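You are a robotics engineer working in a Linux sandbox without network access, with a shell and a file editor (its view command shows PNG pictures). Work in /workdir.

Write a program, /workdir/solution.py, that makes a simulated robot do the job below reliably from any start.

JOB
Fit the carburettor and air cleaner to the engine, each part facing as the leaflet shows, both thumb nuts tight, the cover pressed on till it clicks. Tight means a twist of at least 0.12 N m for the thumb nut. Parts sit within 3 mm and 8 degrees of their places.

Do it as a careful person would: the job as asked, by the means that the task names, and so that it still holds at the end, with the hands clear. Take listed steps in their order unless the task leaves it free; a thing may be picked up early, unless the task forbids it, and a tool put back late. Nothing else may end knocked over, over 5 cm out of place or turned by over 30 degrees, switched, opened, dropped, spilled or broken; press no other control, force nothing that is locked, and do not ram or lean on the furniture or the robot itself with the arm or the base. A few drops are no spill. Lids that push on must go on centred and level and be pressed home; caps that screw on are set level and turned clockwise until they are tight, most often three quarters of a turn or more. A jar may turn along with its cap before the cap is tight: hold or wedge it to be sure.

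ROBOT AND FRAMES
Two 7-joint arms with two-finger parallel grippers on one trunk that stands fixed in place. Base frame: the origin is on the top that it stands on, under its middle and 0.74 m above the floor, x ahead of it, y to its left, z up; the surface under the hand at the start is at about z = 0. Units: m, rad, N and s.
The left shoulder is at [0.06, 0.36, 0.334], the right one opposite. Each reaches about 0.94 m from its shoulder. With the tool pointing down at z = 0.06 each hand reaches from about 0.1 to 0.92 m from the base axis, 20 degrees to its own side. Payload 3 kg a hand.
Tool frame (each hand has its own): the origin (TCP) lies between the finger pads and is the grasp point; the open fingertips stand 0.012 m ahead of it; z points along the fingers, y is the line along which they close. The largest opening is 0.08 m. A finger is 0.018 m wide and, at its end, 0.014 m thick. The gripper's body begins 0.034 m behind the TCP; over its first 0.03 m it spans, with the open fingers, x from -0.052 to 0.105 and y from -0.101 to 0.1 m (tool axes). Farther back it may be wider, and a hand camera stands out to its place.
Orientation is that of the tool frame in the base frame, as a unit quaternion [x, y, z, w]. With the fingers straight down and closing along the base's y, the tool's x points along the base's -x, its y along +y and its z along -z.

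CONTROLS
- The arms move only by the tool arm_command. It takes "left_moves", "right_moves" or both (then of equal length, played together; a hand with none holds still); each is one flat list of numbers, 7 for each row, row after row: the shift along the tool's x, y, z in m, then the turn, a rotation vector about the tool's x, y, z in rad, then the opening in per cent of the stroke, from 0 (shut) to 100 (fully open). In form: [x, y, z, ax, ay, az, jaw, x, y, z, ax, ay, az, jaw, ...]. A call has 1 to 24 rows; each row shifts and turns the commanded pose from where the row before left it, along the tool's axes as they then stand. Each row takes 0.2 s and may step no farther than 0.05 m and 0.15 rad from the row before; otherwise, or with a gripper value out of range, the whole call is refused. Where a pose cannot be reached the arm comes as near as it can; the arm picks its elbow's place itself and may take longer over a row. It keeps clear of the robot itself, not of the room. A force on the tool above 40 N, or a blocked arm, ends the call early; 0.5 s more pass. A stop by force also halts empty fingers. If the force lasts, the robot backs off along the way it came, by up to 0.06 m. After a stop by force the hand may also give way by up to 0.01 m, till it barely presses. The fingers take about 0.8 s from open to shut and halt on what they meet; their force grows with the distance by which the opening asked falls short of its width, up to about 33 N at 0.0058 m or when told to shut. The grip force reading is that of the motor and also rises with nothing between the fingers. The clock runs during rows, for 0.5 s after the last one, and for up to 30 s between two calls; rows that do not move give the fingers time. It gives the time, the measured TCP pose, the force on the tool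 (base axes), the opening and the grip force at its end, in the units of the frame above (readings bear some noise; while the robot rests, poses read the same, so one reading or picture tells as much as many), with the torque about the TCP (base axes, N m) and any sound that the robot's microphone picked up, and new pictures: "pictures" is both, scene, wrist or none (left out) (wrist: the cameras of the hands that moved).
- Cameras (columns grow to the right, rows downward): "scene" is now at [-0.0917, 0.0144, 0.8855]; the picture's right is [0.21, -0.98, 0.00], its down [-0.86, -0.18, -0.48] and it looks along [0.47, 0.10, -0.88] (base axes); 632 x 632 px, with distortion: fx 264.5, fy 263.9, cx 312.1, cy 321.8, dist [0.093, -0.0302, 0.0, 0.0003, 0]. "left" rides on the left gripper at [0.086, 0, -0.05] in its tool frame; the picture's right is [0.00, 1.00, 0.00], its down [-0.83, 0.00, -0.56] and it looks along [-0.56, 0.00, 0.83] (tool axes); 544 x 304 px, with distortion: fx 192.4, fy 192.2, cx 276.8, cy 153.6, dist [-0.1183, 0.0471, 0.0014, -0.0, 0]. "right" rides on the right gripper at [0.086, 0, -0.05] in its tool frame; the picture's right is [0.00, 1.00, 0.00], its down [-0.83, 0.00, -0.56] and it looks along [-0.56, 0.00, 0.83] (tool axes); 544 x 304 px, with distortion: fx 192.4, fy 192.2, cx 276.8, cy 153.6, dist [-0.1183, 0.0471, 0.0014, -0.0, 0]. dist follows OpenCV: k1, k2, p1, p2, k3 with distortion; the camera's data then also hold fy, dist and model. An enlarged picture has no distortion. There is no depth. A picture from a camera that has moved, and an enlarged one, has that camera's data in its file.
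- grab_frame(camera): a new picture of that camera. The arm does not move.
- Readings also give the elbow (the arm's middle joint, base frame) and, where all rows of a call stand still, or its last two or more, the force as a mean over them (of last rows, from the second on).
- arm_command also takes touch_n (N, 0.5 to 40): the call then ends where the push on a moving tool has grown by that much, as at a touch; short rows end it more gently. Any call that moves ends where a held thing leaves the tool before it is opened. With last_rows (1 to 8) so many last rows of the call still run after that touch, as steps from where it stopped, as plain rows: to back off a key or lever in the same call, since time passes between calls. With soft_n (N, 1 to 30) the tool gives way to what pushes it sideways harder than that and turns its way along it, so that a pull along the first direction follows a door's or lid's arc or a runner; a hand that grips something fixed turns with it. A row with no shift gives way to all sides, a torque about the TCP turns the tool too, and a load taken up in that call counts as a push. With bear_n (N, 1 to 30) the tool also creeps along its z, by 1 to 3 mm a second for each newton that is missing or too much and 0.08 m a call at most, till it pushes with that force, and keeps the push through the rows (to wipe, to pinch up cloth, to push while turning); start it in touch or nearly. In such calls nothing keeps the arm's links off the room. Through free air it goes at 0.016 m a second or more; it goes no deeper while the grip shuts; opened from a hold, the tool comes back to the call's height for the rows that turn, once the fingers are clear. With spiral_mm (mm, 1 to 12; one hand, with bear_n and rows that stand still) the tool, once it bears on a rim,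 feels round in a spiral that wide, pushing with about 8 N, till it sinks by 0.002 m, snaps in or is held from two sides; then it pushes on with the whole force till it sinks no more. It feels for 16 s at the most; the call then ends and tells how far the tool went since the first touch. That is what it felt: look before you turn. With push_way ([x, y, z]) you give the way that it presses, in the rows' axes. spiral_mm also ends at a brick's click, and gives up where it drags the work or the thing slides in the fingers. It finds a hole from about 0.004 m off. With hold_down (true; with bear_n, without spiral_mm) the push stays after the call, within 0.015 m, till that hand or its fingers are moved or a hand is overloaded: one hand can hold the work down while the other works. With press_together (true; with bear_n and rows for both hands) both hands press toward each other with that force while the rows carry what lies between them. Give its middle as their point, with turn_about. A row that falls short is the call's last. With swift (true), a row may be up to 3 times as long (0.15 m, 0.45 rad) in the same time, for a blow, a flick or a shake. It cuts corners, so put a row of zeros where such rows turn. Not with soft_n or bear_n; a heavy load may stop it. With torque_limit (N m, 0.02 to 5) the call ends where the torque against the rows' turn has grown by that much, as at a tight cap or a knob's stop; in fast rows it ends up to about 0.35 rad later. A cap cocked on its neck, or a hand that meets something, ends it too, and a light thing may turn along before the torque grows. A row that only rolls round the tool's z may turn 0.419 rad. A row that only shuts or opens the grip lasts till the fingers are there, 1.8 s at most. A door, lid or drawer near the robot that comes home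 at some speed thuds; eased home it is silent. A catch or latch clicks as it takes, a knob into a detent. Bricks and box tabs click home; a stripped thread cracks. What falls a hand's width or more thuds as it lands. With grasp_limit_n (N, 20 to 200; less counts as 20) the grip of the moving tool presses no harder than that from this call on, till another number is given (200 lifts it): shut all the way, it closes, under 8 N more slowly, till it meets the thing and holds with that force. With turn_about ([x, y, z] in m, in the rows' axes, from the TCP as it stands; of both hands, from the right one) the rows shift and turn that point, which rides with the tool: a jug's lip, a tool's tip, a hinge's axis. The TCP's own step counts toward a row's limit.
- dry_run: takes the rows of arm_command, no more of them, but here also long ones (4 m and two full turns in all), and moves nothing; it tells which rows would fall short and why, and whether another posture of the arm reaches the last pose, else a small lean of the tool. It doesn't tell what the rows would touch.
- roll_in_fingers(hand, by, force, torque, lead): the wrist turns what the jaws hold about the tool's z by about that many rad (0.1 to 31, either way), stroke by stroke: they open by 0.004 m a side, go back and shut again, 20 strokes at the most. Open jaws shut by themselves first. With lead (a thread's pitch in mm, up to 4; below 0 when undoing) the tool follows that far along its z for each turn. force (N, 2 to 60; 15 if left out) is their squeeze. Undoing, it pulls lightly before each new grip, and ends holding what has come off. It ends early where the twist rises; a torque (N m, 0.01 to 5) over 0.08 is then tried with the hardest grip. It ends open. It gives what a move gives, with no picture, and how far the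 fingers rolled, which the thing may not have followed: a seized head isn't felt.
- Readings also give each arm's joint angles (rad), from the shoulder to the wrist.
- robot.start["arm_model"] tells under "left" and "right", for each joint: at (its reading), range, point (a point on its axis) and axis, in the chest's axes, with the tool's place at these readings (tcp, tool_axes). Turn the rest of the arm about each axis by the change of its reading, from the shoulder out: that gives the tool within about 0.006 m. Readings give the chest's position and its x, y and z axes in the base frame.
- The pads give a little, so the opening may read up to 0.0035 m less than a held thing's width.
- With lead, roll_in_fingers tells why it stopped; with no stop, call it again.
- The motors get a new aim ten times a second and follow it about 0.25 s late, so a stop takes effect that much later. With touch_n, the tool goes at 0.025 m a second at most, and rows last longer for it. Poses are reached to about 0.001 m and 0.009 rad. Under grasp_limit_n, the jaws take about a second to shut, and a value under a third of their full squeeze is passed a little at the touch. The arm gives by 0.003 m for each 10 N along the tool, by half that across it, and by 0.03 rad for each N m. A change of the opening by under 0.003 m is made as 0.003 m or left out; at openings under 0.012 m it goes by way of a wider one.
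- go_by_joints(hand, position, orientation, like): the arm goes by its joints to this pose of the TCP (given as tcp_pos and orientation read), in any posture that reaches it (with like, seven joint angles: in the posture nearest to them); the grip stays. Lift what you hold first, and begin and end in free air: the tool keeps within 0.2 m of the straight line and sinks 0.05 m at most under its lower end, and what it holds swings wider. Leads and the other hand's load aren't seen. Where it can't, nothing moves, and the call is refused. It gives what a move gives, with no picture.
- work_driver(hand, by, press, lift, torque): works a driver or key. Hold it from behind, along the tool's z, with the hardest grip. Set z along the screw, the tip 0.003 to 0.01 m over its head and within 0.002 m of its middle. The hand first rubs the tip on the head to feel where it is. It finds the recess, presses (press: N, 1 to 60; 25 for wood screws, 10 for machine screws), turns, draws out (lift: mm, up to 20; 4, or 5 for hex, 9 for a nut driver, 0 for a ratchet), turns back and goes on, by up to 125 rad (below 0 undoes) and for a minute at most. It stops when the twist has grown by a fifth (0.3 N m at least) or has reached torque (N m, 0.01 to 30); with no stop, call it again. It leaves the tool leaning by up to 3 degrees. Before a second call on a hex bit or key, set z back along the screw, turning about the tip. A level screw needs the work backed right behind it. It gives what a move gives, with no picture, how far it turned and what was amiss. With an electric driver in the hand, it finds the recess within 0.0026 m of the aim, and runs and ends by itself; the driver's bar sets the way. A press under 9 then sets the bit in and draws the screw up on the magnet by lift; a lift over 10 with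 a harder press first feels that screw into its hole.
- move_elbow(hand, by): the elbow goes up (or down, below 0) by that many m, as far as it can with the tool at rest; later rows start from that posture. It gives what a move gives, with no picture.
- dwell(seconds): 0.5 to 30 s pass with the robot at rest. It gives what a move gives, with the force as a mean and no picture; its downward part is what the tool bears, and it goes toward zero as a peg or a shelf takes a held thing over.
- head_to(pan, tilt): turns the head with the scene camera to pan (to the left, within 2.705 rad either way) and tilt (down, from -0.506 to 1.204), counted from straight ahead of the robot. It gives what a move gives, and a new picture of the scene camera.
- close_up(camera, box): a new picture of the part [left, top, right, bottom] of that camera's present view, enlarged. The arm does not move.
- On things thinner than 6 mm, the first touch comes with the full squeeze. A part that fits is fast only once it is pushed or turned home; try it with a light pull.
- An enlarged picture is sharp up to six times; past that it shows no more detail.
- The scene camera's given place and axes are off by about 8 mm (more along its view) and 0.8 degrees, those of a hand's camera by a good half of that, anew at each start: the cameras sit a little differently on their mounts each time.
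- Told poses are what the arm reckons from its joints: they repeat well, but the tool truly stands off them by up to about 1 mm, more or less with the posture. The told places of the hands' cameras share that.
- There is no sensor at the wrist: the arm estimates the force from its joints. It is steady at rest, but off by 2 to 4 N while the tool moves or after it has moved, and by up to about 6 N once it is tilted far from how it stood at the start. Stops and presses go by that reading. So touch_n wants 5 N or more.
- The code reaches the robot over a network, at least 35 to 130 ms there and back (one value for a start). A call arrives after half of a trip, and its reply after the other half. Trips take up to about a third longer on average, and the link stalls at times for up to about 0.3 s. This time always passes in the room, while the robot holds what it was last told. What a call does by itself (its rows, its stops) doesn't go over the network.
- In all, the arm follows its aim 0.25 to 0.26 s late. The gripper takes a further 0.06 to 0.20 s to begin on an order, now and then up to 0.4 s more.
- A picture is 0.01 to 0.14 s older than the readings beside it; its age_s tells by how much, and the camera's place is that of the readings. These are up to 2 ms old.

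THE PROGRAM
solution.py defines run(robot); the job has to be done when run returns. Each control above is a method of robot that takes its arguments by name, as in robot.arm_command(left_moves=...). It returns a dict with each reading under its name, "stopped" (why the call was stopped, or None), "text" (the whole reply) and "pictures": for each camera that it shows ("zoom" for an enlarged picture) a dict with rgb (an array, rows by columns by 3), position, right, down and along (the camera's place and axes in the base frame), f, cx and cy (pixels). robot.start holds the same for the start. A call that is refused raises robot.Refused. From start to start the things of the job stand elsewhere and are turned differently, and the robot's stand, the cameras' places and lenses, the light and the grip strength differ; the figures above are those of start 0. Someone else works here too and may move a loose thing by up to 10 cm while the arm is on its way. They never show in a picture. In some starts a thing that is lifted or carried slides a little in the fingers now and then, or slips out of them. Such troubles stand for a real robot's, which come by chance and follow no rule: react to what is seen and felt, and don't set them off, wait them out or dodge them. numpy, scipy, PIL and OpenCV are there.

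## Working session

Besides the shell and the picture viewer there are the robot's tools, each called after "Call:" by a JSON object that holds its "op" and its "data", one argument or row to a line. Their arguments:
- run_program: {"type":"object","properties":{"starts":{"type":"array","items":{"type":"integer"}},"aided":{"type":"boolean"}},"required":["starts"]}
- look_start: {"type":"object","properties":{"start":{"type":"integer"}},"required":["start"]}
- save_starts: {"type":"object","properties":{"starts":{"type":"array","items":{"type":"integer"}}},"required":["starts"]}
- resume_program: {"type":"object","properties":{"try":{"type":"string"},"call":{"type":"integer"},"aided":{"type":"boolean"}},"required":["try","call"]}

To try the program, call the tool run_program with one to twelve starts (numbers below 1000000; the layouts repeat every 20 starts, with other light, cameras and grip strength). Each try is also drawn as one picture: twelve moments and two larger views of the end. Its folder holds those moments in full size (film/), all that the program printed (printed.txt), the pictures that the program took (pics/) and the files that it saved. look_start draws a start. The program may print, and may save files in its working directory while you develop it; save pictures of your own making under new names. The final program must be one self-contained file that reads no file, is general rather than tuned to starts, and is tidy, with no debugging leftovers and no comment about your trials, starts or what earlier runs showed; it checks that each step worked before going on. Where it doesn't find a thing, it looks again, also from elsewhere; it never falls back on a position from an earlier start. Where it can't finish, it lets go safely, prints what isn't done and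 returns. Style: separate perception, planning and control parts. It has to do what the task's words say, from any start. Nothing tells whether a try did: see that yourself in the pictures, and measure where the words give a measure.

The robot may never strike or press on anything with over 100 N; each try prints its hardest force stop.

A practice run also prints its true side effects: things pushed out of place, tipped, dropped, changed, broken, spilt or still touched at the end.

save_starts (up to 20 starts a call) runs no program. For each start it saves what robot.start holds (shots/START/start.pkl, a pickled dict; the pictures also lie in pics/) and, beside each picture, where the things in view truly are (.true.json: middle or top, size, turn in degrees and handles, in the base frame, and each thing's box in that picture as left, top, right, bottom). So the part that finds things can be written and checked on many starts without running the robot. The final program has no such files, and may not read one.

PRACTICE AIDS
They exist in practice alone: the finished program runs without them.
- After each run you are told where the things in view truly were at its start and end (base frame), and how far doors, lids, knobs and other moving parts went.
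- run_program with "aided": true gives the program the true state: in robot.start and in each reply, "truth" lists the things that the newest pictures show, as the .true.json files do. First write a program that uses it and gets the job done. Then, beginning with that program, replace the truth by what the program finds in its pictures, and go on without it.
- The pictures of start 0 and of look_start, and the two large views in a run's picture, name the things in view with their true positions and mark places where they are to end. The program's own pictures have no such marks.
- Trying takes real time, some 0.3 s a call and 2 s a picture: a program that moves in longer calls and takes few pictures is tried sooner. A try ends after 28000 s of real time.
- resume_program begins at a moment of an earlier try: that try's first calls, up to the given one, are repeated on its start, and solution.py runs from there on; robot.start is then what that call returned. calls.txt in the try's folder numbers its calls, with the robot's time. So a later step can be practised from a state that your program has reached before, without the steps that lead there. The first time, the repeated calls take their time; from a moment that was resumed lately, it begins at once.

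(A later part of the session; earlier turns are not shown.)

```bash
cd /workdir && wc -l src/*.py && cat src/a_geometry.py src/b_catalogue.py
```

```text
  164 src/a_geometry.py
  284 src/b_catalogue.py
  373 src/c_perception.py
  372 src/d_planning.py
  143 src/e_control.py
  476 src/f_job.py
 1812 total
"""Fit a carburettor and an air cleaner to a small engine.

The sections are: geometry, the catalogue of the kit, perception, planning,
control, and the job that ties them together. Poses are 4 x 4 matrices in
metres; the catalogue's dimensions are written in millimetres.
"""
from dataclasses import dataclass, field, replace
from functools import lru_cache, partial
from itertools import product
from typing import Callable

import cv2
import numpy as np
from numpy.lib.stride_tricks import sliding_window_view
from scipy.optimize import least_squares
from scipy.spatial.transform import Rotation

MM = 1e-3
DEG = np.pi / 180


# =============================================================================
# Geometry
# =============================================================================

def frame(position=(0, 0, 0), rotation=None):
    pose = np.eye(4)
    pose[:3, 3] = position
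    if rotation is not None:
        pose[:3, :3] = rotation
    return pose


def shift(x=0.0, y=0.0, z=0.0):
    return frame((x, y, z))


def turn(x=0.0, y=0.0, z=0.0):
    """The turn by the rotation vector (x, y, z)."""
    return frame(rotation=cv2.Rodrigues(np.array([x, y, z], float))[0])


def inverse(pose):
    return np.linalg.inv(pose)


def apply(pose, points):
    """Points (..., n, 3) carried by one pose or by a stack of poses."""
    return points @ np.swapaxes(pose[..., :3, :3], -1, -2) + pose[..., None, :3, 3]


def nudged(pose, step):
    """The pose shifted by step[:3] and turned about its own origin by step[3:]."""
    return frame(pose[:3, 3] + step[:3], turn(*step[3:])[:3, :3] @ pose[:3, :3])


def step_between(start, end):
    """The step that nudges one pose into another."""
    twist = Rotation.from_matrix(end[:3, :3] @ start[:3, :3].T).as_rotvec()
    return np.r_[end[:3, 3] - start[:3, 3], twist]


def between(start, end, share):
    return nudged(start, share * step_between(start, end))


def is_near(first, second, distance, angle):
    step = step_between(first, second)
    return np.linalg.norm(step[:3]) < distance and np.linalg.norm(step[3:]) < angle


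def tilt(pose):
    return np.arccos(np.clip(pose[..., 2, 2], -1, 1))


def heading(pose):
    return np.arctan2(pose[1, 0], pose[0, 0])


def levelled(pose, height):
    return shift(pose[0, 3], pose[1, 3], height) @ turn(z=heading(pose))


def pointing_down(yaw=0.0, pitch=0.0):
    """A tool with its fingers down and its camera toward -x, then pitched and yawed."""
    return turn(z=yaw) @ turn(y=np.pi + pitch)


def prism(low, high, radius, half=(0, 0), at=(0, 0), taper=0.0, wall=1e3):
    """An upright solid: a rectangle grown by a radius, which may taper along x or be hollow."""
    return [*(np.array([low, high, radius, *half, *at, wall]) * MM), taper]


def block(xs, ys, zs, radius=1.0):
    half = (np.ptp(xs) / 2 - radius, np.ptp(ys) / 2 - radius)
    return prism(*zs, radius, half, (np.mean(xs), np.mean(ys)))


def clearance(solids, points):
    """Signed distance of each point from the nearest of the solids."""
    nearest = np.full(points.shape[:-1], np.inf)
    for low, high, radius, half_x, half_y, at_x, at_y, wall, taper in solids:
        x, y = np.abs(points[..., 0] - at_x), np.abs(points[..., 1] - at_y)
        core = np.clip(x - y * taper / np.sqrt(1 - taper ** 2), 0, half_x)
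        across = np.hypot(x - core, np.maximum(y - half_y, 0)) - radius + taper * core
        across = np.maximum(across, -across - wall)
        along = np.maximum(low - points[..., 2], points[..., 2] - high)
        outside = np.hypot(np.maximum(across, 0), np.maximum(along, 0))
        nearest = np.minimum(nearest, outside + np.minimum(np.maximum(across, along), 0))
    return nearest


def runs_into(solids, starts, ways, margin, rounds):
    """Whether rays come within the margin of the solids, found by stepping as far as there is room."""
    met, run = np.zeros(len(starts), bool), np.full(len(starts), 1 * MM)
    for _ in range(rounds):
        room = clearance(solids, starts + ways * run[:, None]) - margin
        met |= room < 0
        run += np.maximum(room, 1 * MM)
    return met


def box_surface(xs, ys, zs, spacing):
    """Points all over the faces of a box."""
    ticks = [np.linspace(*ends, int(np.ceil(np.ptp(ends) / spacing)) + 1) for ends in (xs, ys, zs)]
    grid = np.stack(np.meshgrid(*ticks, indexing='ij'), -1)
    on_face = np.ones(grid.shape[:3], bool)
    on_face[1:-1, 1:-1, 1:-1] = False
    return grid[on_face] * MM


def curve(corners, spacing=2.0, closed=True):
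    """Evenly spaced points along a polygon, as rows of position, tangent and sheet thickness."""
    corners = np.array(corners, float)
    if closed:
        corners = np.vstack([corners, corners[:1]])
    run = np.r_[0, np.cumsum(np.linalg.norm(np.diff(corners, axis=0), axis=1))]
    count = max(int(run[-1] / spacing) // 2 * 2, 16 if closed else 4)
    marks = (np.arange(count) + 0.5) * run[-1] / count
    behind, here, ahead = (np.column_stack([np.interp(marks + lead, run, c) for c in corners.T])
                           for lead in (-0.2, 0, 0.2))
    tangent = ahead - behind
    return np.c_[here * MM, tangent / np.linalg.norm(tangent, axis=1, keepdims=True), np.zeros(count)]


def outline(z, discs, spacing=2.0):
    """The curve round a set of discs (x, y, radius) at one height."""
    angle = np.linspace(0, 2 * np.pi, 120, endpoint=False)
    normal = np.c_[np.cos(angle), np.sin(angle)]
    discs = np.array(discs, float)
    outermost = discs[np.argmax(normal @ discs[:, :2].T + discs[:, 2], axis=1)]
    return curve(np.c_[outermost[:, :2] + outermost[:, 2:] * normal, np.full(120, z)], spacing)


def circle(z, radius, x=0.0, spacing=2.0):
    return outline(z, [(x, 0, radius)], spacing)


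def sheet(rim, holes, thickness):
    """The edges of a thin sheet's top, or with a thickness below 0 of its underside, each
    running with the material on its left."""
    edges = np.vstack([rim, np.vstack(holes) * [1, 1, 1, -1, -1, -1, 1]])
    edges[:, 6] = thickness * MM
    return edges


# =============================================================================
# Catalogue: the kit, the leaflet's steps, the bench and the hand
# =============================================================================

STUD_X = 22.0               # the studs stand this far either side of the bore
STUD_HEIGHT = 71.5          # above the flange
FLANGE_Z = 0.098            # height of the engine's flange, m
BOARD_Z = 0.010             # height of the kit board's top, m
STUDS = (STUD_X, -STUD_X)
ON_SIDE, UPSIDE_DOWN = turn(x=np.pi / 2), turn(x=np.pi)


@dataclass(frozen=True)
class Grip:
    """Where the pads meet a part, in the part's frame."""
    point: tuple            # midway between the pads, mm
    angle: float            # of the closing line from the part's y axis, degrees
    width: float            # mm
    bite: float = 5.0       # how far the fingertips go past the point, mm
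    margin: float = 8.0     # gap on each side while the fingers come down, mm
    rise: float = 3.0       # how much higher it may be taken where things are in the way, mm
    bottoms: bool = False   # whether the fingertips go on down till they touch
    roll: float = 0.0       # of the closing line out of the part's level, degrees
    swing: float = 180.0    # the largest pitch of the hand at which it holds, degrees
    spare: bool = False     # whether it will only do for laying the part out afresh
    cost: float = 0.0

    @property
    def opening(self):
        return min((self.width + 2 * self.margin) * MM, STROKE)

    @property
    def release(self):
        return (self.width + 2 * min(self.margin, 4)) * MM


@dataclass(eq=False)
class Shape:
    """A part in its own frame: origin under its middle, z up, x along the studs."""
    name: str
    colours: list           # colours of the palette, each with points whose image shows it
    height: float
    edges: list             # crisp curves
    solids: list
    shafts: list = field(default_factory=list)      # upright cylinders: x, radius, low, high
    fold: int = 0           # symmetry about z; 0 for a round part
    grips: list = field(default_factory=list)
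    pitches: tuple = (0, 12, -12, 22, 32, 42)       # of the hand about the closing line, degrees
    rests: tuple = ()       # the other ways up in which it can lie
    layings: tuple = (0, 28)                        # leans at which it may be laid down, the best first
    two_sided: bool = False
    proof: float = 0.6      # the share of its edges that a sighting has to bear out
    squeeze: float = 20.0   # limit of the grip force, N

    def __post_init__(self):
        self.edges = np.vstack(self.edges)
        self.height *= MM
        self.middle = np.array([0, 0, self.height / 2])
        self.radius = np.hypot(*self.edges[:, :2].T).max()
        self.turned_over = shift(z=self.height) @ UPSIDE_DOWN
        self.hull = np.vstack([self.edges[::3, :3], self.edges[::3, :3] * [1, 1, 0]])


def twins(shape, count=8, flipped=False):
    """The motions that leave the shape as it is; flipped includes turning it over."""
    count = shape.fold or count
    turns = [turn(z=2 * np.pi * k / count) for k in range(count)]
    if flipped and shape.two_sided:
        turns += [shape.turned_over @ twin for twin in turns]
    return turns


def nearest_twin(shape, pose, wanted):
    """Of the poses that look the same, the one that is turned most like the wanted one."""
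    return max((pose @ twin for twin in twins(shape, 180, flipped=True)),
               key=lambda twin: np.sum(twin[:3, :3] * wanted[:3, :3]))


def lozenge(z, inset=0.0):
    return outline(z, [(0, 0, 19 - inset), (STUD_X, 0, 9 - inset), (-STUD_X, 0, 9 - inset)])


def lozenge_solid(low, high):
    return prism(low, high, 19, (STUD_X, 0), taper=10 / STUD_X)


def plate(z, xs, ys, radius):
    return outline(z, [(x - np.sign(x) * radius, y - np.sign(y) * radius, radius)
                       for x in xs for y in ys])


def holes(z, bore, stud):
    return [circle(z, bore), circle(z, stud, STUD_X), circle(z, stud, -STUD_X)]


def edge_grips(point, angle, width, cost=0.0):
    """The grips of a sheet by its edges: with room under it, and off a bare top."""
    return [Grip(point, angle, width, cost=cost),
            Grip(point, angle, width, bite=-0.75, bottoms=True, swing=23, cost=cost + 2)]


def ring_of_points(z, radius, x=0.0, y=0.0):
    return circle(z, radius, spacing=1e3)[:, :3] + np.array([x, y, 0]) * MM


# The engine's frame lies on its flange: x toward the spark plug, y away from the crankshaft.
ENGINE = Shape(
    'engine', [('steel', ring_of_points(0, 14))], 0, fold=2,
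    edges=[lozenge(0, 0.15), circle(-0.6, 8.8), *(circle(STUD_HEIGHT, 1.7, x) for x in STUDS)],
    shafts=[(x, 3, 3, STUD_HEIGHT - 1.5) for x in STUDS],
    solids=[lozenge_solid(-10, 0), *(prism(0, STUD_HEIGHT - 1.3, 3, at=(x, 0)) for x in STUDS)])
ENGINE_BODY = [
    *(prism(0, STUD_HEIGHT, 3, at=(x, 0)) for x in STUDS), lozenge_solid(-10, 0),
    block((-40, 60), (-35, 35), (-88, -10)),        # cylinder
    block((-108, -35), (-42, 42), (-88, -6)),       # crankcase
    block((-80, -60), (-65, 0), (-55, -31)),        # crankshaft
    block((60, 103), (-10, 10), (-55, -30)),        # spark plug
    block((-95, 90), (-65, 65), (-88, -78))]        # stand
BARE_STAND = np.vstack([ring_of_points(-78, 3, 76, y) for y in (-28, 28)])
BENCH = [
    block((-900, 900), (-400, 500), (-200, -98)),   # table
    block((-410, 410), (-150, 150), (-200, -88))]   # kit board
RAILS = [block((x + side - 2.3, x + side + 2.3), (y - half, y + half), (-88, -79))     # for the flat parts
         for x, y, half in ((-175, -85, 22), (-175, -5, 22), (-365, -75, 26)) for side in (-14.3, 14.3)]
PEGS = [prism(-88, -80, 2.5, at=(x, -113)) for x in (-60, 60)]                          # for the nuts
BOARD_TOP = np.array([(x, y, -88) for x in range(-390, 391, 20) for y in range(-130, 131, 20)]) * MM
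LECTERN = [block((-295, 265), (-3, 200), (-50, 330))]       # it carries the leaflet
LECTERN_PLACE = shift(0, 0.163, -FLANGE_Z) @ turn(x=-36 * DEG)

GASKET = Shape(
    'gasket', [('mint', ring_of_points(1.5, 14))], 1.5, fold=2, two_sided=True,
    edges=[sheet(lozenge(1.5, 0.05), holes(1.5, 9, 3.55), 0.9)],
    solids=[lozenge_solid(0, 1.5)],
    grips=[grip for angle, width, cost in ((0, 38, 0), (27, 38, 3), (-27, 38, 3), (90, 62, 3.5))
           for grip in edge_grips((0, 0, 0.75), angle, width, cost)],
    pitches=(0, 12, 22))

INSULATOR = Shape(
    'insulator block', [('brown', ring_of_points(8, 14))], 16, fold=2, two_sided=True, squeeze=200,
    edges=[lozenge(15.7), lozenge(0.3), *holes(16, 9.6, 4.1), *holes(0, 9.6, 4.1)],
    solids=[lozenge_solid(0, 16)],
    grips=[Grip((0, 0, 10), angle, width, rise=7.5, cost=cost) for angle, width, cost in (
        (0, 38, 0), (27, 38, 0.1), (-27, 38, 0.1), (90, 62, 0.3), (77, 61, 1), (-77, 61, 1))],
    pitches=(0, 12, -12, 22, 32, 42, 52))

BAFFLE = Shape(
    'baffle plate', [('steel', ring_of_points(1.5, 15))], 1.5, fold=1,
    edges=[*(sheet(plate(z, (-33.9, 33.9), (-29.6, 26.8), 5), holes(z, 9, 3.5), thickness)
             for z, thickness in ((1.5, 0.8), (0, -0.8))),
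           curve([(-28.8, 27, 2), (-28.8, 27, 24.3), (28.8, 27, 24.3), (28.8, 27, 2)], closed=False)],
    solids=[block((-34, 34), (-29.5, 27), (0, 1.5), 5), block((-28.5, 28.5), (26.5, 29), (0, 23.5))],
    grips=[*edge_grips((0, 0, 0.75), 90, 68), Grip((0, 27.8, 18), 0, 1.5, margin=7, cost=1.2),
           Grip((0, 14, 0.75), 90, 68, spare=True)],
    pitches=(0, 12, -12, 22, -22, 32, -32), rests=(turn(x=158.5 * DEG),), layings=(0, 30, 70))

CARBURETTOR = Shape(
    'carburettor', [('steel', ring_of_points(34, 13)), ('red', ring_of_points(21, 2, y=-28)),
                    ('yellow', np.linspace((-14, 19, 28.5), (14, 19, 28.5), 9) * MM)],
    34, fold=1, squeeze=200,
    edges=[plate(34, (-28.9, 28.9), (-15.9, 15.9), 5.4), *holes(34, 9.6, 4.2)],
    solids=[block((-29, 29), (-16, 16), (0, 34), 5.4), block((-19, 19), (-21, 19.5), (4, 30)),
            prism(9, 25, 8, at=(0, -26)), block((-38, 34), (-10, 10), (4, 22))],
    grips=[Grip((0, 0, 29), 90, 58), *(Grip((0, 0, 29), angle, 62, spare=True, cost=1) for angle in (68, 112)),
           Grip((0, 0, 32.5), 0, 32, bite=1.5, rise=0, swing=0, spare=True, cost=2)])

BASE = Shape(
    'filter base', [('black', ring_of_points(4, 45))], 14, fold=2, squeeze=200,
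    edges=[sheet(circle(3.3, 61, spacing=5), holes(3.3, 8.9, 3.45), 2.2),
           circle(7, 33, spacing=4), circle(7, 34.8, spacing=4),
           circle(12.7, 54.5, spacing=5), circle(12.7, 56.4, spacing=5)],
    solids=[prism(0, 3.5, 60.8), prism(0, 7.2, 35, wall=2), prism(0, 12.9, 56.8, wall=2.4)],
    grips=[Grip((0, 0, 7), angle, 70, bite=1.8, margin=2.8, rise=0, bottoms=True, swing=0)
           for angle in (90, 45, 0, -45)],
    pitches=(0,))

# The nut is knurled from its top down, and plain at its foot.
NUT = Shape(
    'thumb nut', [('yellow', np.vstack([ring_of_points(z, 6) for z in (8.5, 17)]))], 17,
    rests=(ON_SIDE,), layings=(0, 28, 90, 120, 180), proof=0.8, squeeze=200,
    edges=[circle(16.7, 7.9, spacing=1.3), circle(17, 4.1), circle(0.3, 7.9, spacing=1.3), circle(0, 4.1)],
    shafts=[(0, 8, 1, 16)], solids=[prism(0, 17, 7.9)],
    grips=[Grip((0, 0, 12), 0, 16, margin=6), Grip((0, 0, 5), 0, 16, margin=6, cost=1),
           Grip((0, 0, 8.5), 0, 17, margin=6, roll=90, swing=0, spare=True, cost=1)],
    pitches=(0, 12, -12, 22, 32))
NUT_BANDS = ((1.5, 2.5, 3.5), (12.5, 13.5, 14.5))       # heights in the plain band and in the knurling

ELEMENT = Shape(
    'filter element', [('orange', ring_of_points(32, 41))], 32, two_sided=True,
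    edges=[circle(z, radius, spacing=4) for z in (0, 32) for radius in (36, 46)],
    solids=[prism(0, 32, 46, wall=10)],
    grips=[Grip((0, 41, 26), 0, 10, margin=6)], pitches=(0, 12, -12, 22, 32))

SLEEVE = Shape(
    'pre-filter sleeve', [('yellow', ring_of_points(28, 50))], 30, two_sided=True,
    edges=[circle(z, radius, spacing=4) for z in (0.5, 29.5) for radius in (47, 53.5)],
    solids=[prism(0, 30, 53.5, wall=6.5)],
    grips=[Grip((0, 50.2, 26), 0, 6.5, bite=4, margin=6)], pitches=(0, 12, -12, 22, 32))

COVER = Shape(
    'filter cover', [('purple', ring_of_points(38, 35))], 56, squeeze=200,
    edges=[circle(0, 61, spacing=4), circle(36.3, 60.3, spacing=4), circle(56.5, 15.9)],
    shafts=[(0, 61, 2, 34), (0, 17.5, 43, 55)],
    solids=[prism(0, 36.5, 61), prism(0, 41, 40), prism(0, 54.5, 17.5)],
    grips=[Grip((0, 0, 50), 0, 35)], pitches=(0, 12, 22, 32))


@dataclass(frozen=True)
class Step:
    """A step of the leaflet. Levels are those of a part's underside above the flange."""
    shape: Shape
    level: float            # when it is seated
    guided: float           # from here down it can no longer miss its place
    x: float = 0.0

    @property
    def seat(self):
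        return shift(self.x * MM, 0, self.level * MM)


LEAFLET = [
    Step(GASKET, 0, 62),
    Step(INSULATOR, 1.5, 58),
    Step(BAFFLE, 17.5, 62),
    Step(GASKET, 19, 62),
    Step(CARBURETTOR, 20.5, 55),
    Step(BASE, 54.5, 63),
    Step(NUT, 58.5, 67.5, x=STUD_X),
    Step(NUT, 58.5, 67.5, x=-STUD_X),
    Step(ELEMENT, 58.5, 60.5),
    Step(SLEEVE, 58.5, 80),
    Step(COVER, 58.5, 68),
]


@lru_cache(maxsize=None)
def assembly(steps):
    """The engine's flange and studs with the parts of these steps on them, as one shape."""
    edges, solids, shafts, colours = [ENGINE.edges], list(ENGINE.solids), list(ENGINE.shafts), ENGINE.colours
    for step in steps:
        x, _, z = offset = step.seat[:3, 3]
        if step.shape is BASE:      # it hides all that is under it
            edges = [part[part[:, 2] > z] for part in edges]
        edges.append(step.shape.edges + np.r_[offset, np.zeros(4)])
        solids += [np.add(solid, [z, z, 0, 0, 0, x, 0, 0, 0]) for solid in step.shape.solids]
        shafts += [np.add(shaft, [step.x, 0, step.level, step.level]) for shaft in step.shape.shafts]
        colours = [(colour, points + offset) for colour, points in step.shape.colours]
    return Shape('engine', colours, 0, edges, solids, shafts, fold=2)


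# The shades of everything on the bench, as red, green and blue.
PALETTE = {
    'wood': [(157, 133, 95)], 'mat': [(79, 98, 78)], 'blue': [(51, 62, 80)], 'mint': [(80, 130, 86)],
    'brown': [(85, 45, 30)], 'steel': [(170, 165, 152)], 'black': [(42, 38, 35)], 'purple': [(100, 61, 79)],
    'yellow': [(203, 174, 42), (170, 128, 38), (100, 68, 16)], 'orange': [(195, 75, 40)], 'red': [(195, 50, 41)],
}

# The hand, in its tool frame.
CAMERA_MOUNT = frame((0.0862, 0, -0.0505), (turn(y=-34.16 * DEG) @ turn(z=np.pi / 2))[:3, :3])
FINGERTIP = 0.012
STROKE = 0.08
HOUSING = ((-19, 19), (-102, 102), (-59, -34))      # the part of the gripper that the camera sees
HAND_BOXES = [                                      # x, y, z and the spacing of points on them
    ((-17, 17), (-48, 48), (-59, -34), 4),          # between the fingers
    ((-19, 19), (48, 102), (-59, -34), 13), ((-19, 19), (-102, -48), (-59, -34), 13),
    ((-22, 22), (-102, 102), (-110, -59), 11),
    ((-52, -30), (-35, 35), (-85, -43), 12),        # connector
    ((22, 75), (-15, 15), (-83, -60), 15),          # camera bracket
    ((75, 108), (-15, 15), (-83, -47), 12),         # camera
    ((-50, 50), (-50, 90), (-230, -110), 25)]       # wrist


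def finger_boxes(opening):
    inner = opening / MM / 2
    steps = ((14, (-6, 12)), (20, (-16, -6)), (26, (-34, -16)))
    return [((-9, 9), (side * inner, side * (inner + thick)), zs)
            for side in (1, -1) for thick, zs in steps]


@lru_cache(maxsize=None)
def hand_points(opening):
    return np.vstack([*(box_surface(*box, 4.5) for box in finger_boxes(opening)),
                      *(box_surface(*box) for box in HAND_BOXES)])
```

```bash
cd /workdir && cat src/d_planning.py
```

```text
# =============================================================================
# Planning
# =============================================================================

SIDES = {'left': 1, 'right': -1}
CRUISE = 0.30               # height at which the tool travels
HOVER, NEAR = 0.08, 0.025   # the stops on the way down to a grasp
ENTRY, GATE = 0.006, 0.06   # heights of a held part above what it is put on
# Balls that cover a forearm: their share of the way to the elbow and their offset along the wrist's pivot.
FOREARM = [(share, aside) for share in (0, 0.25, 0.5) for aside in (-0.06, 0, 0.06)]
FOREARM_RADIUS = 0.075
COLUMN, OTHER_COLUMN = 96, 112      # how far a hand keeps from the axis of its own arm and of the other, mm


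class Chain:
    """The kinematics of one arm."""

    def __init__(self, start, side):
        model = start['arm_model'][side]
        chest = frame(start['chest position'], np.array(start['chest axes']).T)
        axes = np.array(model['axis']) @ chest[:3, :3].T
        self.axes = axes / np.linalg.norm(axes, axis=1, keepdims=True)
        self.points = apply(chest, np.array(model['point']))
        self.rest = np.array(model['at'])
        self.low, self.high = np.array(model['range']).T
        self.tool = chest @ frame(model['tcp'], np.array(model['tool_axes']).T)
        self.shoulder = self.points[0]
        self.roll_sense = np.sign(self.axes[6] @ self.tool[:3, 2])

    def forward(self, joints):
        """Tool poses, Jacobians and points inside the forearm for rows of joint angles."""
        pose, points, axes = np.tile(np.eye(4), (len(joints), 1, 1)), [], []
        for point, axis, angles in zip(self.points, self.axes, (joints - self.rest).T):
            points.append(pose[:, :3, :3] @ point + pose[:, :3, 3])
            axes.append(pose[:, :3, :3] @ axis)
            cross = np.zeros((4, 4))
            cross[:3] = np.c_[np.cross(np.eye(3), axis), np.cross(point, axis)]
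            angles = angles[:, None, None]
            pose = pose @ (np.eye(4) + np.sin(angles) * cross + (1 - np.cos(angles)) * (cross @ cross))
        pose, points, axes = pose @ self.tool, np.stack(points, 1), np.stack(axes, 1)
        jacobian = np.concatenate([np.cross(axes, pose[:, None, :3, 3] - points), 0.3 * axes], 2)
        wrist, elbow, pivot = points[:, 5], points[:, 3], axes[:, 5]
        forearm = [wrist + share * (elbow - wrist) + aside * pivot for share, aside in FOREARM]
        return pose, jacobian.transpose(0, 2, 1), np.stack(forearm, 1)

    def solve(self, targets, joints, rounds):
        """Joint angles near the given ones that reach the targets, and the errors that remain."""
        low, high = self.low + 0.05, self.high - 0.05
        for _ in range(rounds):
            poses, jacobian, _ = self.forward(joints)
            twist = Rotation.from_matrix(targets[:, :3, :3] @ poses[:, :3, :3].transpose(0, 2, 1))
            error = np.c_[targets[:, :3, 3] - poses[:, :3, 3], 0.3 * twist.as_rotvec()]
            for _ in range(2):
                flipped = jacobian.transpose(0, 2, 1)
                step = (flipped @ np.linalg.solve(jacobian @ flipped + 1e-4 * np.eye(6), error[..., None]))[..., 0]
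                stuck = ((joints <= low) & (step < 0)) | ((joints >= high) & (step > 0))
                jacobian = jacobian * ~stuck[:, None]
            step *= 0.4 / np.maximum(np.abs(step).max(1, keepdims=True), 0.4)
            joints = np.clip(joints + step, low, high)
        return joints, np.linalg.norm(error, axis=1)

    def strain(self, joints, bodies):
        """How awkward postures are: near the joints' stops, with elbow or wrist turned out, or
        with the forearm near one of the bodies."""
        room = np.minimum(joints - self.low, self.high - joints)
        forearm = self.forward(joints)[2]
        gap = np.min([clearance(solids, apply(inverse(pose), forearm)) for solids, pose in bodies], (0, 2))
        return (np.exp(-room / 0.15).sum(1) + 0.15 * joints[:, 2] ** 2 + 0.15 * joints[:, 4] ** 2
                + 0.03 * (joints[:, 6] - (self.low[6] + self.high[6]) / 2) ** 2
                + np.where(gap > FOREARM_RADIUS, 0, np.inf))

    def follow(self, routes, bodies, wrists=(0.0,)):
        """For routes of poses (n, stops, 4, 4): the strain of following each, infinite where
        the arm cannot, and its joint angles at the last stop."""
        reach = routes[:, 0, :2, 3] - self.shoulder[:2]
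        bearing = np.arctan2(reach[:, 1], reach[:, 0]) * self.axes[0, 2]
        seeds = np.array([(0, 0.1, 0, 2.4, wrist, 0.6 if wrist == 0 else 0, roll)
                          for wrist in wrists for roll in (-2.6, -0.8, 1.0)])
        joints = np.tile(seeds, (len(routes), 1))
        joints[:, 0] = np.repeat(bearing, len(seeds))
        strain = np.zeros(len(joints))
        for k, targets in enumerate(np.repeat(routes, len(seeds), 0).transpose(1, 0, 2, 3)):
            alive = np.isfinite(strain)
            if alive.any():
                joints[alive], error = self.solve(targets[alive], joints[alive], 8 if k else 22)
                strain[alive] = np.where(error < 0.5 * MM,
                                         np.maximum(strain[alive], self.strain(joints[alive], bodies)), np.inf)
        best = strain.reshape(len(routes), -1).argmin(1) + np.arange(len(routes)) * len(seeds)
        return strain[best], joints[best]

    def posture(self, pose):
        """Joint angles for a pose in free air, or None."""
        strain, joints = self.follow(pose[None, None], [(BENCH, shift(z=FLANGE_Z))])
        return joints[0] if np.isfinite(strain[0]) else None


@dataclass(eq=False)
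class Part:
    shape: Shape
    pose: np.ndarray = None         # None while it is not known where the part is
    step: Step = None               # set once it is on the engine
    misses: list = field(default_factory=list)      # grasps that have failed since it was last held

    @property
    def body(self):
        return self.shape.solids, self.pose

    @property
    def middle(self):
        return apply(self.pose, self.shape.middle[None])[0]


class Scene:
    """What is known of the bench."""

    def __init__(self):
        self.engine = self.bench = None
        self.parts = [Part(step.shape) for step in LEAFLET]

    def stack(self, without=None):
        return [part for part in self.parts if part.step and part is not without]

    def loose(self, without=None):
        return [part for part in self.parts
                if part.pose is not None and not part.step and part is not without]

    def neighbours(self, part):
        """The loose parts that stand high and near enough to be in the way of taking this one."""
        gaps = {other: np.linalg.norm(other.middle - part.middle) - other.shape.radius
                for other in self.loose(part) if other.shape.height > 10 * MM}
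        return sorted((other for other in gaps if gaps[other] < part.shape.radius + 0.04), key=gaps.get)

    def move_engine(self, engine):
        for part in self.stack():
            part.pose = engine @ inverse(self.engine) @ part.pose
        self.engine = engine

    def top(self, without=None):
        """The height of the engine with what is on it."""
        return max([self.engine[2, 3] + STUD_HEIGHT * MM]
                   + [part.pose[2, 3] + part.shape.height for part in self.stack(without)])

    def bodies(self, without=None):
        return [(BENCH, self.bench), (RAILS + PEGS, self.bench), (LECTERN, self.bench @ LECTERN_PLACE),
                (ENGINE_BODY, self.engine), *(part.body for part in self.stack(without) + self.loose(without))]

    def assembly(self, without=None):
        return assembly(tuple(part.step for part in self.stack(without)))

    def seat(self, step):
        """Where the step's part belongs."""
        return self.engine @ step.seat

    def free_spots(self, part):
        """Places on the board with the most room to set the part down."""
        spots = apply(self.bench, np.array([(x, y, 0) for x in np.arange(-340, 341, 40)
                                            for y in np.arange(-80, 81, 40)]) * MM)
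        spots[:, 2] = BOARD_Z + 0.02
        room = np.min([clearance(solids, apply(inverse(pose), spots))
                       for solids, pose in self.bodies(part)[1:]], 0)
        spots = spots[np.argsort(-room)[:6]]
        return [shift(x, y, BOARD_Z) @ turn(z=yaw) for x, y, _ in spots
                for yaw in np.arange(4) * np.pi / 2]


def least_clearance(bodies, points, enough=0.02):
    """The least distance of the points from the bodies, as far as it is under enough."""
    for solids, pose in bodies:
        local = apply(inverse(pose), points)
        for solid in solids:
            low, high, radius, half_x, half_y, at_x, at_y = solid[:7]
            close = local[(local[:, 2] < high + enough) & (np.abs(local[:, 0] - at_x) < half_x + radius + enough)
                          & (np.abs(local[:, 1] - at_y) < half_y + radius + enough)]
            if len(close):
                enough = min(enough, clearance([solid], close).min())
            if enough < 0:
                return enough
    return enough


@dataclass
class Errand:
    """Somewhere to bring a part."""
    goals: Callable         # gives the poses of the part that will do for a hold
    drop: float             # how far above a goal the hand may let go
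    grips: list
    pitches: tuple          # of the hand on the part, degrees


@dataclass
class Fetch:
    """A way to pick a part up."""
    side: str
    grip: Grip
    ideal: np.ndarray       # the tool's pose in the part's frame, if nothing is in the way
    hold: np.ndarray        # and raised clear of what is
    gate: np.ndarray        # where the way down begins
    joints: np.ndarray      # the arm's posture there
    cost: float


@dataclass
class Delivery:
    """A way to bring a held part to a goal."""
    goal: np.ndarray        # the part's pose
    drop: float             # how far above the goal the hand has to let go
    gate: np.ndarray
    joints: np.ndarray
    cost: float


class Planner:
    def __init__(self, start, scene):
        self.scene = scene
        self.chains = {side: Chain(start, side) for side in SIDES}

    def columns(self, side=None):
        """The columns of the arms, as far as a hand has to keep off them."""
        return [([prism(-340, 100, COLUMN if side in (None, other) else OTHER_COLUMN)], frame(chain.shoulder))
                for other, chain in self.chains.items()]

    def haunts(self, shape, view, on_top):
        """The likeliest places in the view for a missing part: on the bench, or on top of other things."""
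        scene = self.scene
        things, fixtures = scene.bodies()[3:], scene.bodies()[2:3] + self.columns()
        if not on_top:
            return [spot for spot in likely_spots(view, shape, BOARD_Z)
                    if least_clearance(things + fixtures, spot[None]) > 3 * MM][:4]
        levels = (0.025, FLANGE_Z - 8 * MM, max([FLANGE_Z] + [part.middle[2] for part in scene.stack()]))
        return [spot for level in levels for spot in [spot for spot in likely_spots(view, shape, level)
                if least_clearance(things, spot[None], 1.0) < shape.height / 2 + 0.015][:2]]

    def to_engine(self, step):
        shape = step.shape
        goals = [self.scene.seat(step) @ twin for twin in twins(shape)]
        return Errand(lambda hold: goals, (step.guided - step.level) * MM,
                      [grip for grip in shape.grips if not grip.spare], shape.pitches)

    def to_board(self, part):
        """The errands that lay a part on a free spot, the most useful first."""
        shape, spots = part.shape, self.scene.free_spots(part)

        def goals(lean, hold):
            axis = np.r_[hold[:2, 1], 0] if abs(hold[2, 1]) < 0.5 else hold[:3, 0]
            turns = [turn(*axis * angle * DEG) for angle in {lean, -lean}]
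            return [spot @ shift(z=-apply(turned, shape.hull)[:, 2].min()) @ turned
                    for spot in spots for turned in turns]

        return [Errand(partial(goals, lean), (3 if lean or shape is NUT else 8) * MM, shape.grips,
                       np.arange(-180, 180, 7.5)) for lean in shape.layings]

    def holds(self, part, errand):
        """Every grip of the part in which the hand comes from above, with its cost."""
        shape = part.shape
        for twin, grip, pitch in product(twins(shape, 12), errand.grips, errand.pitches):
            centred = grip.point[1] == 0 and shape.fold != 1 and not grip.roll
            for angle in ([grip.angle] if centred else [grip.angle, grip.angle + 180]) * (abs(pitch) <= grip.swing):
                hold = (twin @ frame(np.array(grip.point) * MM) @ turn(x=grip.roll * DEG)
                        @ pointing_down(angle * DEG, pitch * DEG) @ shift(z=grip.bite * MM - FINGERTIP))
                tool = part.pose @ hold
                lean = 180 - tilt(tool) / DEG
                if lean < 53 and abs(tool[2, 1]) < 0.6:
                    slant = abs(pitch) if abs(pitch) < 45 and not grip.roll else lean
                    misses = sum(is_near(tool, miss, 0.015, 14 * DEG) for miss in part.misses)
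                    yield grip, hold, grip.cost + (slant / 40) ** 2 + slant / 100 + abs(tool[2, 1]) + misses

    def clear_hold(self, part, grip, ideal):
        """The hold, raised as little as keeps the open hand off everything, and its cost; or None."""
        others, points = self.scene.bodies(part) + self.columns(), hand_points(grip.opening)
        for lift in np.arange(0, grip.rise + 0.1, 1.5) * MM:
            grasp = shift(z=lift) @ part.pose @ ideal
            room = least_clearance(others, apply(grasp, points), 8 * MM)
            if room > 0.8 * MM and least_clearance([part.body], apply(grasp, points), MM) > 0.4 * MM:
                return inverse(part.pose) @ grasp, 60 * (8 * MM - room) + 100 * lift
        return None

    def way_up(self, side, grasp):
        """The poses from a grasp up to the height of travel, away from the arms' columns."""
        hover = grasp @ shift(z=-HOVER)
        spot = hover[:2, 3]
        for other, chain in self.chains.items():
            reach = spot - chain.shoulder[:2]
            spot = chain.shoulder[:2] + reach * max(1, (0.33 if other == side else 0.28) / np.linalg.norm(reach))
        gate = frame((*spot, max(CRUISE, hover[2, 3])), grasp[:3, :3])
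        return [grasp, grasp @ shift(z=-NEAR), hover, between(hover, gate, 0.33), between(hover, gate, 0.67), gate]

    def fetches(self, part, errand):
        """The ways to pick the part up, the best first."""
        bodies = self.scene.bodies(part)
        clear = [(grip, ideal, found[0], cost + found[1]) for grip, ideal, cost in self.holds(part, errand)
                 if (found := self.clear_hold(part, grip, ideal))]
        for wrists in ((0.0,), (2.5, -2.5)) if clear else ():
            fetches = []
            for side, chain in self.chains.items():
                routes = np.array([self.way_up(side, part.pose @ hold) for _, _, hold, _ in clear])
                far = abs(part.pose[1, 3] - chain.shoulder[1])
                for (*way, cost), route, strain, joints in zip(clear, routes, *chain.follow(routes, bodies, wrists)):
                    if np.isfinite(strain):
                        fetches.append((Fetch(side, *way, route[-1], joints, cost + strain + 2.5 * far), route))
            for fetch, route in sorted(fetches, key=lambda entry: entry[0].cost):
                points = hand_points(fetch.grip.opening)
                others = bodies + self.columns(fetch.side)
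                if all(least_clearance(others, apply(pose, points), margin) >= margin
                       for pose, margin in zip(route, np.array([0.5, 2, 10, 15, 15, 15]) * MM)):
                    yield fetch

    def lookout(self, part, hold, goal):
        """A pose above the goal from which the camera sees past the held part to what is there."""
        tool = shift(z=self.scene.top(part) + GATE - goal[2, 3]) @ goal @ hold
        eye = (tool @ CAMERA_MOUNT)[:3, 3]
        back = np.r_[tool[:2, 0] / np.linalg.norm(tool[:2, 0]), 0]
        sight = apply(tool @ inverse(hold), part.shape.hull) - eye
        shadow = eye + sight * ((self.scene.top(part) - eye[2]) / np.minimum(sight[:, 2:], -0.02))
        overlap = ((shadow - goal[:3, 3]) @ back).max() + max(part.shape.radius, ENGINE.radius)
        return frame(-back * np.clip(overlap, 0, 0.1)) @ tool

    def delivery(self, side, part, grip, hold, errand):
        """The best way to run the errand with the part held like this; or None."""
        goals = [goal for goal in errand.goals(hold) if tilt(goal @ hold) > 120 * DEG]
        if not goals:
            return None
        bodies = self.scene.bodies(part)
        tools = [goal @ hold for goal in goals]
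        gates = [self.lookout(part, hold, goal) for goal in goals]
        strains, joints = self.chains[side].follow(np.array(
            [(tool, between(tool, gate, 0.5), gate) for tool, gate in zip(tools, gates)]), bodies)
        points = np.vstack([hand_points(grip.width * MM)[::2], hand_points(grip.release)])
        best = None
        for k in np.argsort(strains):
            if strains[k] >= (best.cost if best else np.inf):
                break
            drop = 0.0
            while drop <= errand.drop:
                room = least_clearance(bodies + self.columns(side), apply(shift(z=drop) @ tools[k], points), MM)
                if room >= 0.7 * MM:
                    break
                drop += max(MM - room, MM)
            cost = strains[k] + 15 * drop
            if drop <= errand.drop and (best is None or cost < best.cost):
                best = Delivery(goals[k], drop, gates[k], joints[k], cost)
        return best

    def transfers(self, part, errand):
        """The fetches after which the errand can be run, good ones first."""
        found = []
        for fetch in self.fetches(part, errand):
            while found and (len(found) > 3 or found[0][0] <= fetch.cost):
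                yield found.pop(0)[1]
            delivery = self.delivery(fetch.side, part, fetch.grip, fetch.hold, errand)
            if delivery:
                found.append((fetch.cost + delivery.cost, fetch))
                found.sort(key=lambda entry: entry[0])
        yield from (fetch for _, fetch in found)

    def push(self, side, part):
        """The way to set the shut fingers on a seated part, with the tool's pose as its goal; or None."""
        grip = replace(part.shape.grips[0], width=0, margin=0)
        hold = shift(y=grip.point[1] * MM) @ pointing_down() @ shift(z=-FINGERTIP)
        way = self.delivery(side, Part(part.shape), grip, hold, replace(self.to_engine(part.step), drop=0.07))
        return way and replace(way, goal=shift(z=way.drop) @ way.goal @ hold)

    def viewpoint(self, side, target, distance, yaw=0.0, pitch=0.35, angle=25 * DEG):
        """A tool pose whose camera sees the target at this distance and angle from the fingers.

        The yaw counts from the direction in which the arm reaches out.
        """
        reach = target[:2] - self.chains[side].shoulder[:2]
        turned = pointing_down(np.arctan2(reach[1], reach[0]) + yaw, pitch)
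        sight = CAMERA_MOUNT[:3, 3] + distance * np.array([-np.sin(angle), 0, np.cos(angle)])
        return frame(target - turned[:3, :3] @ sight) @ turned
```

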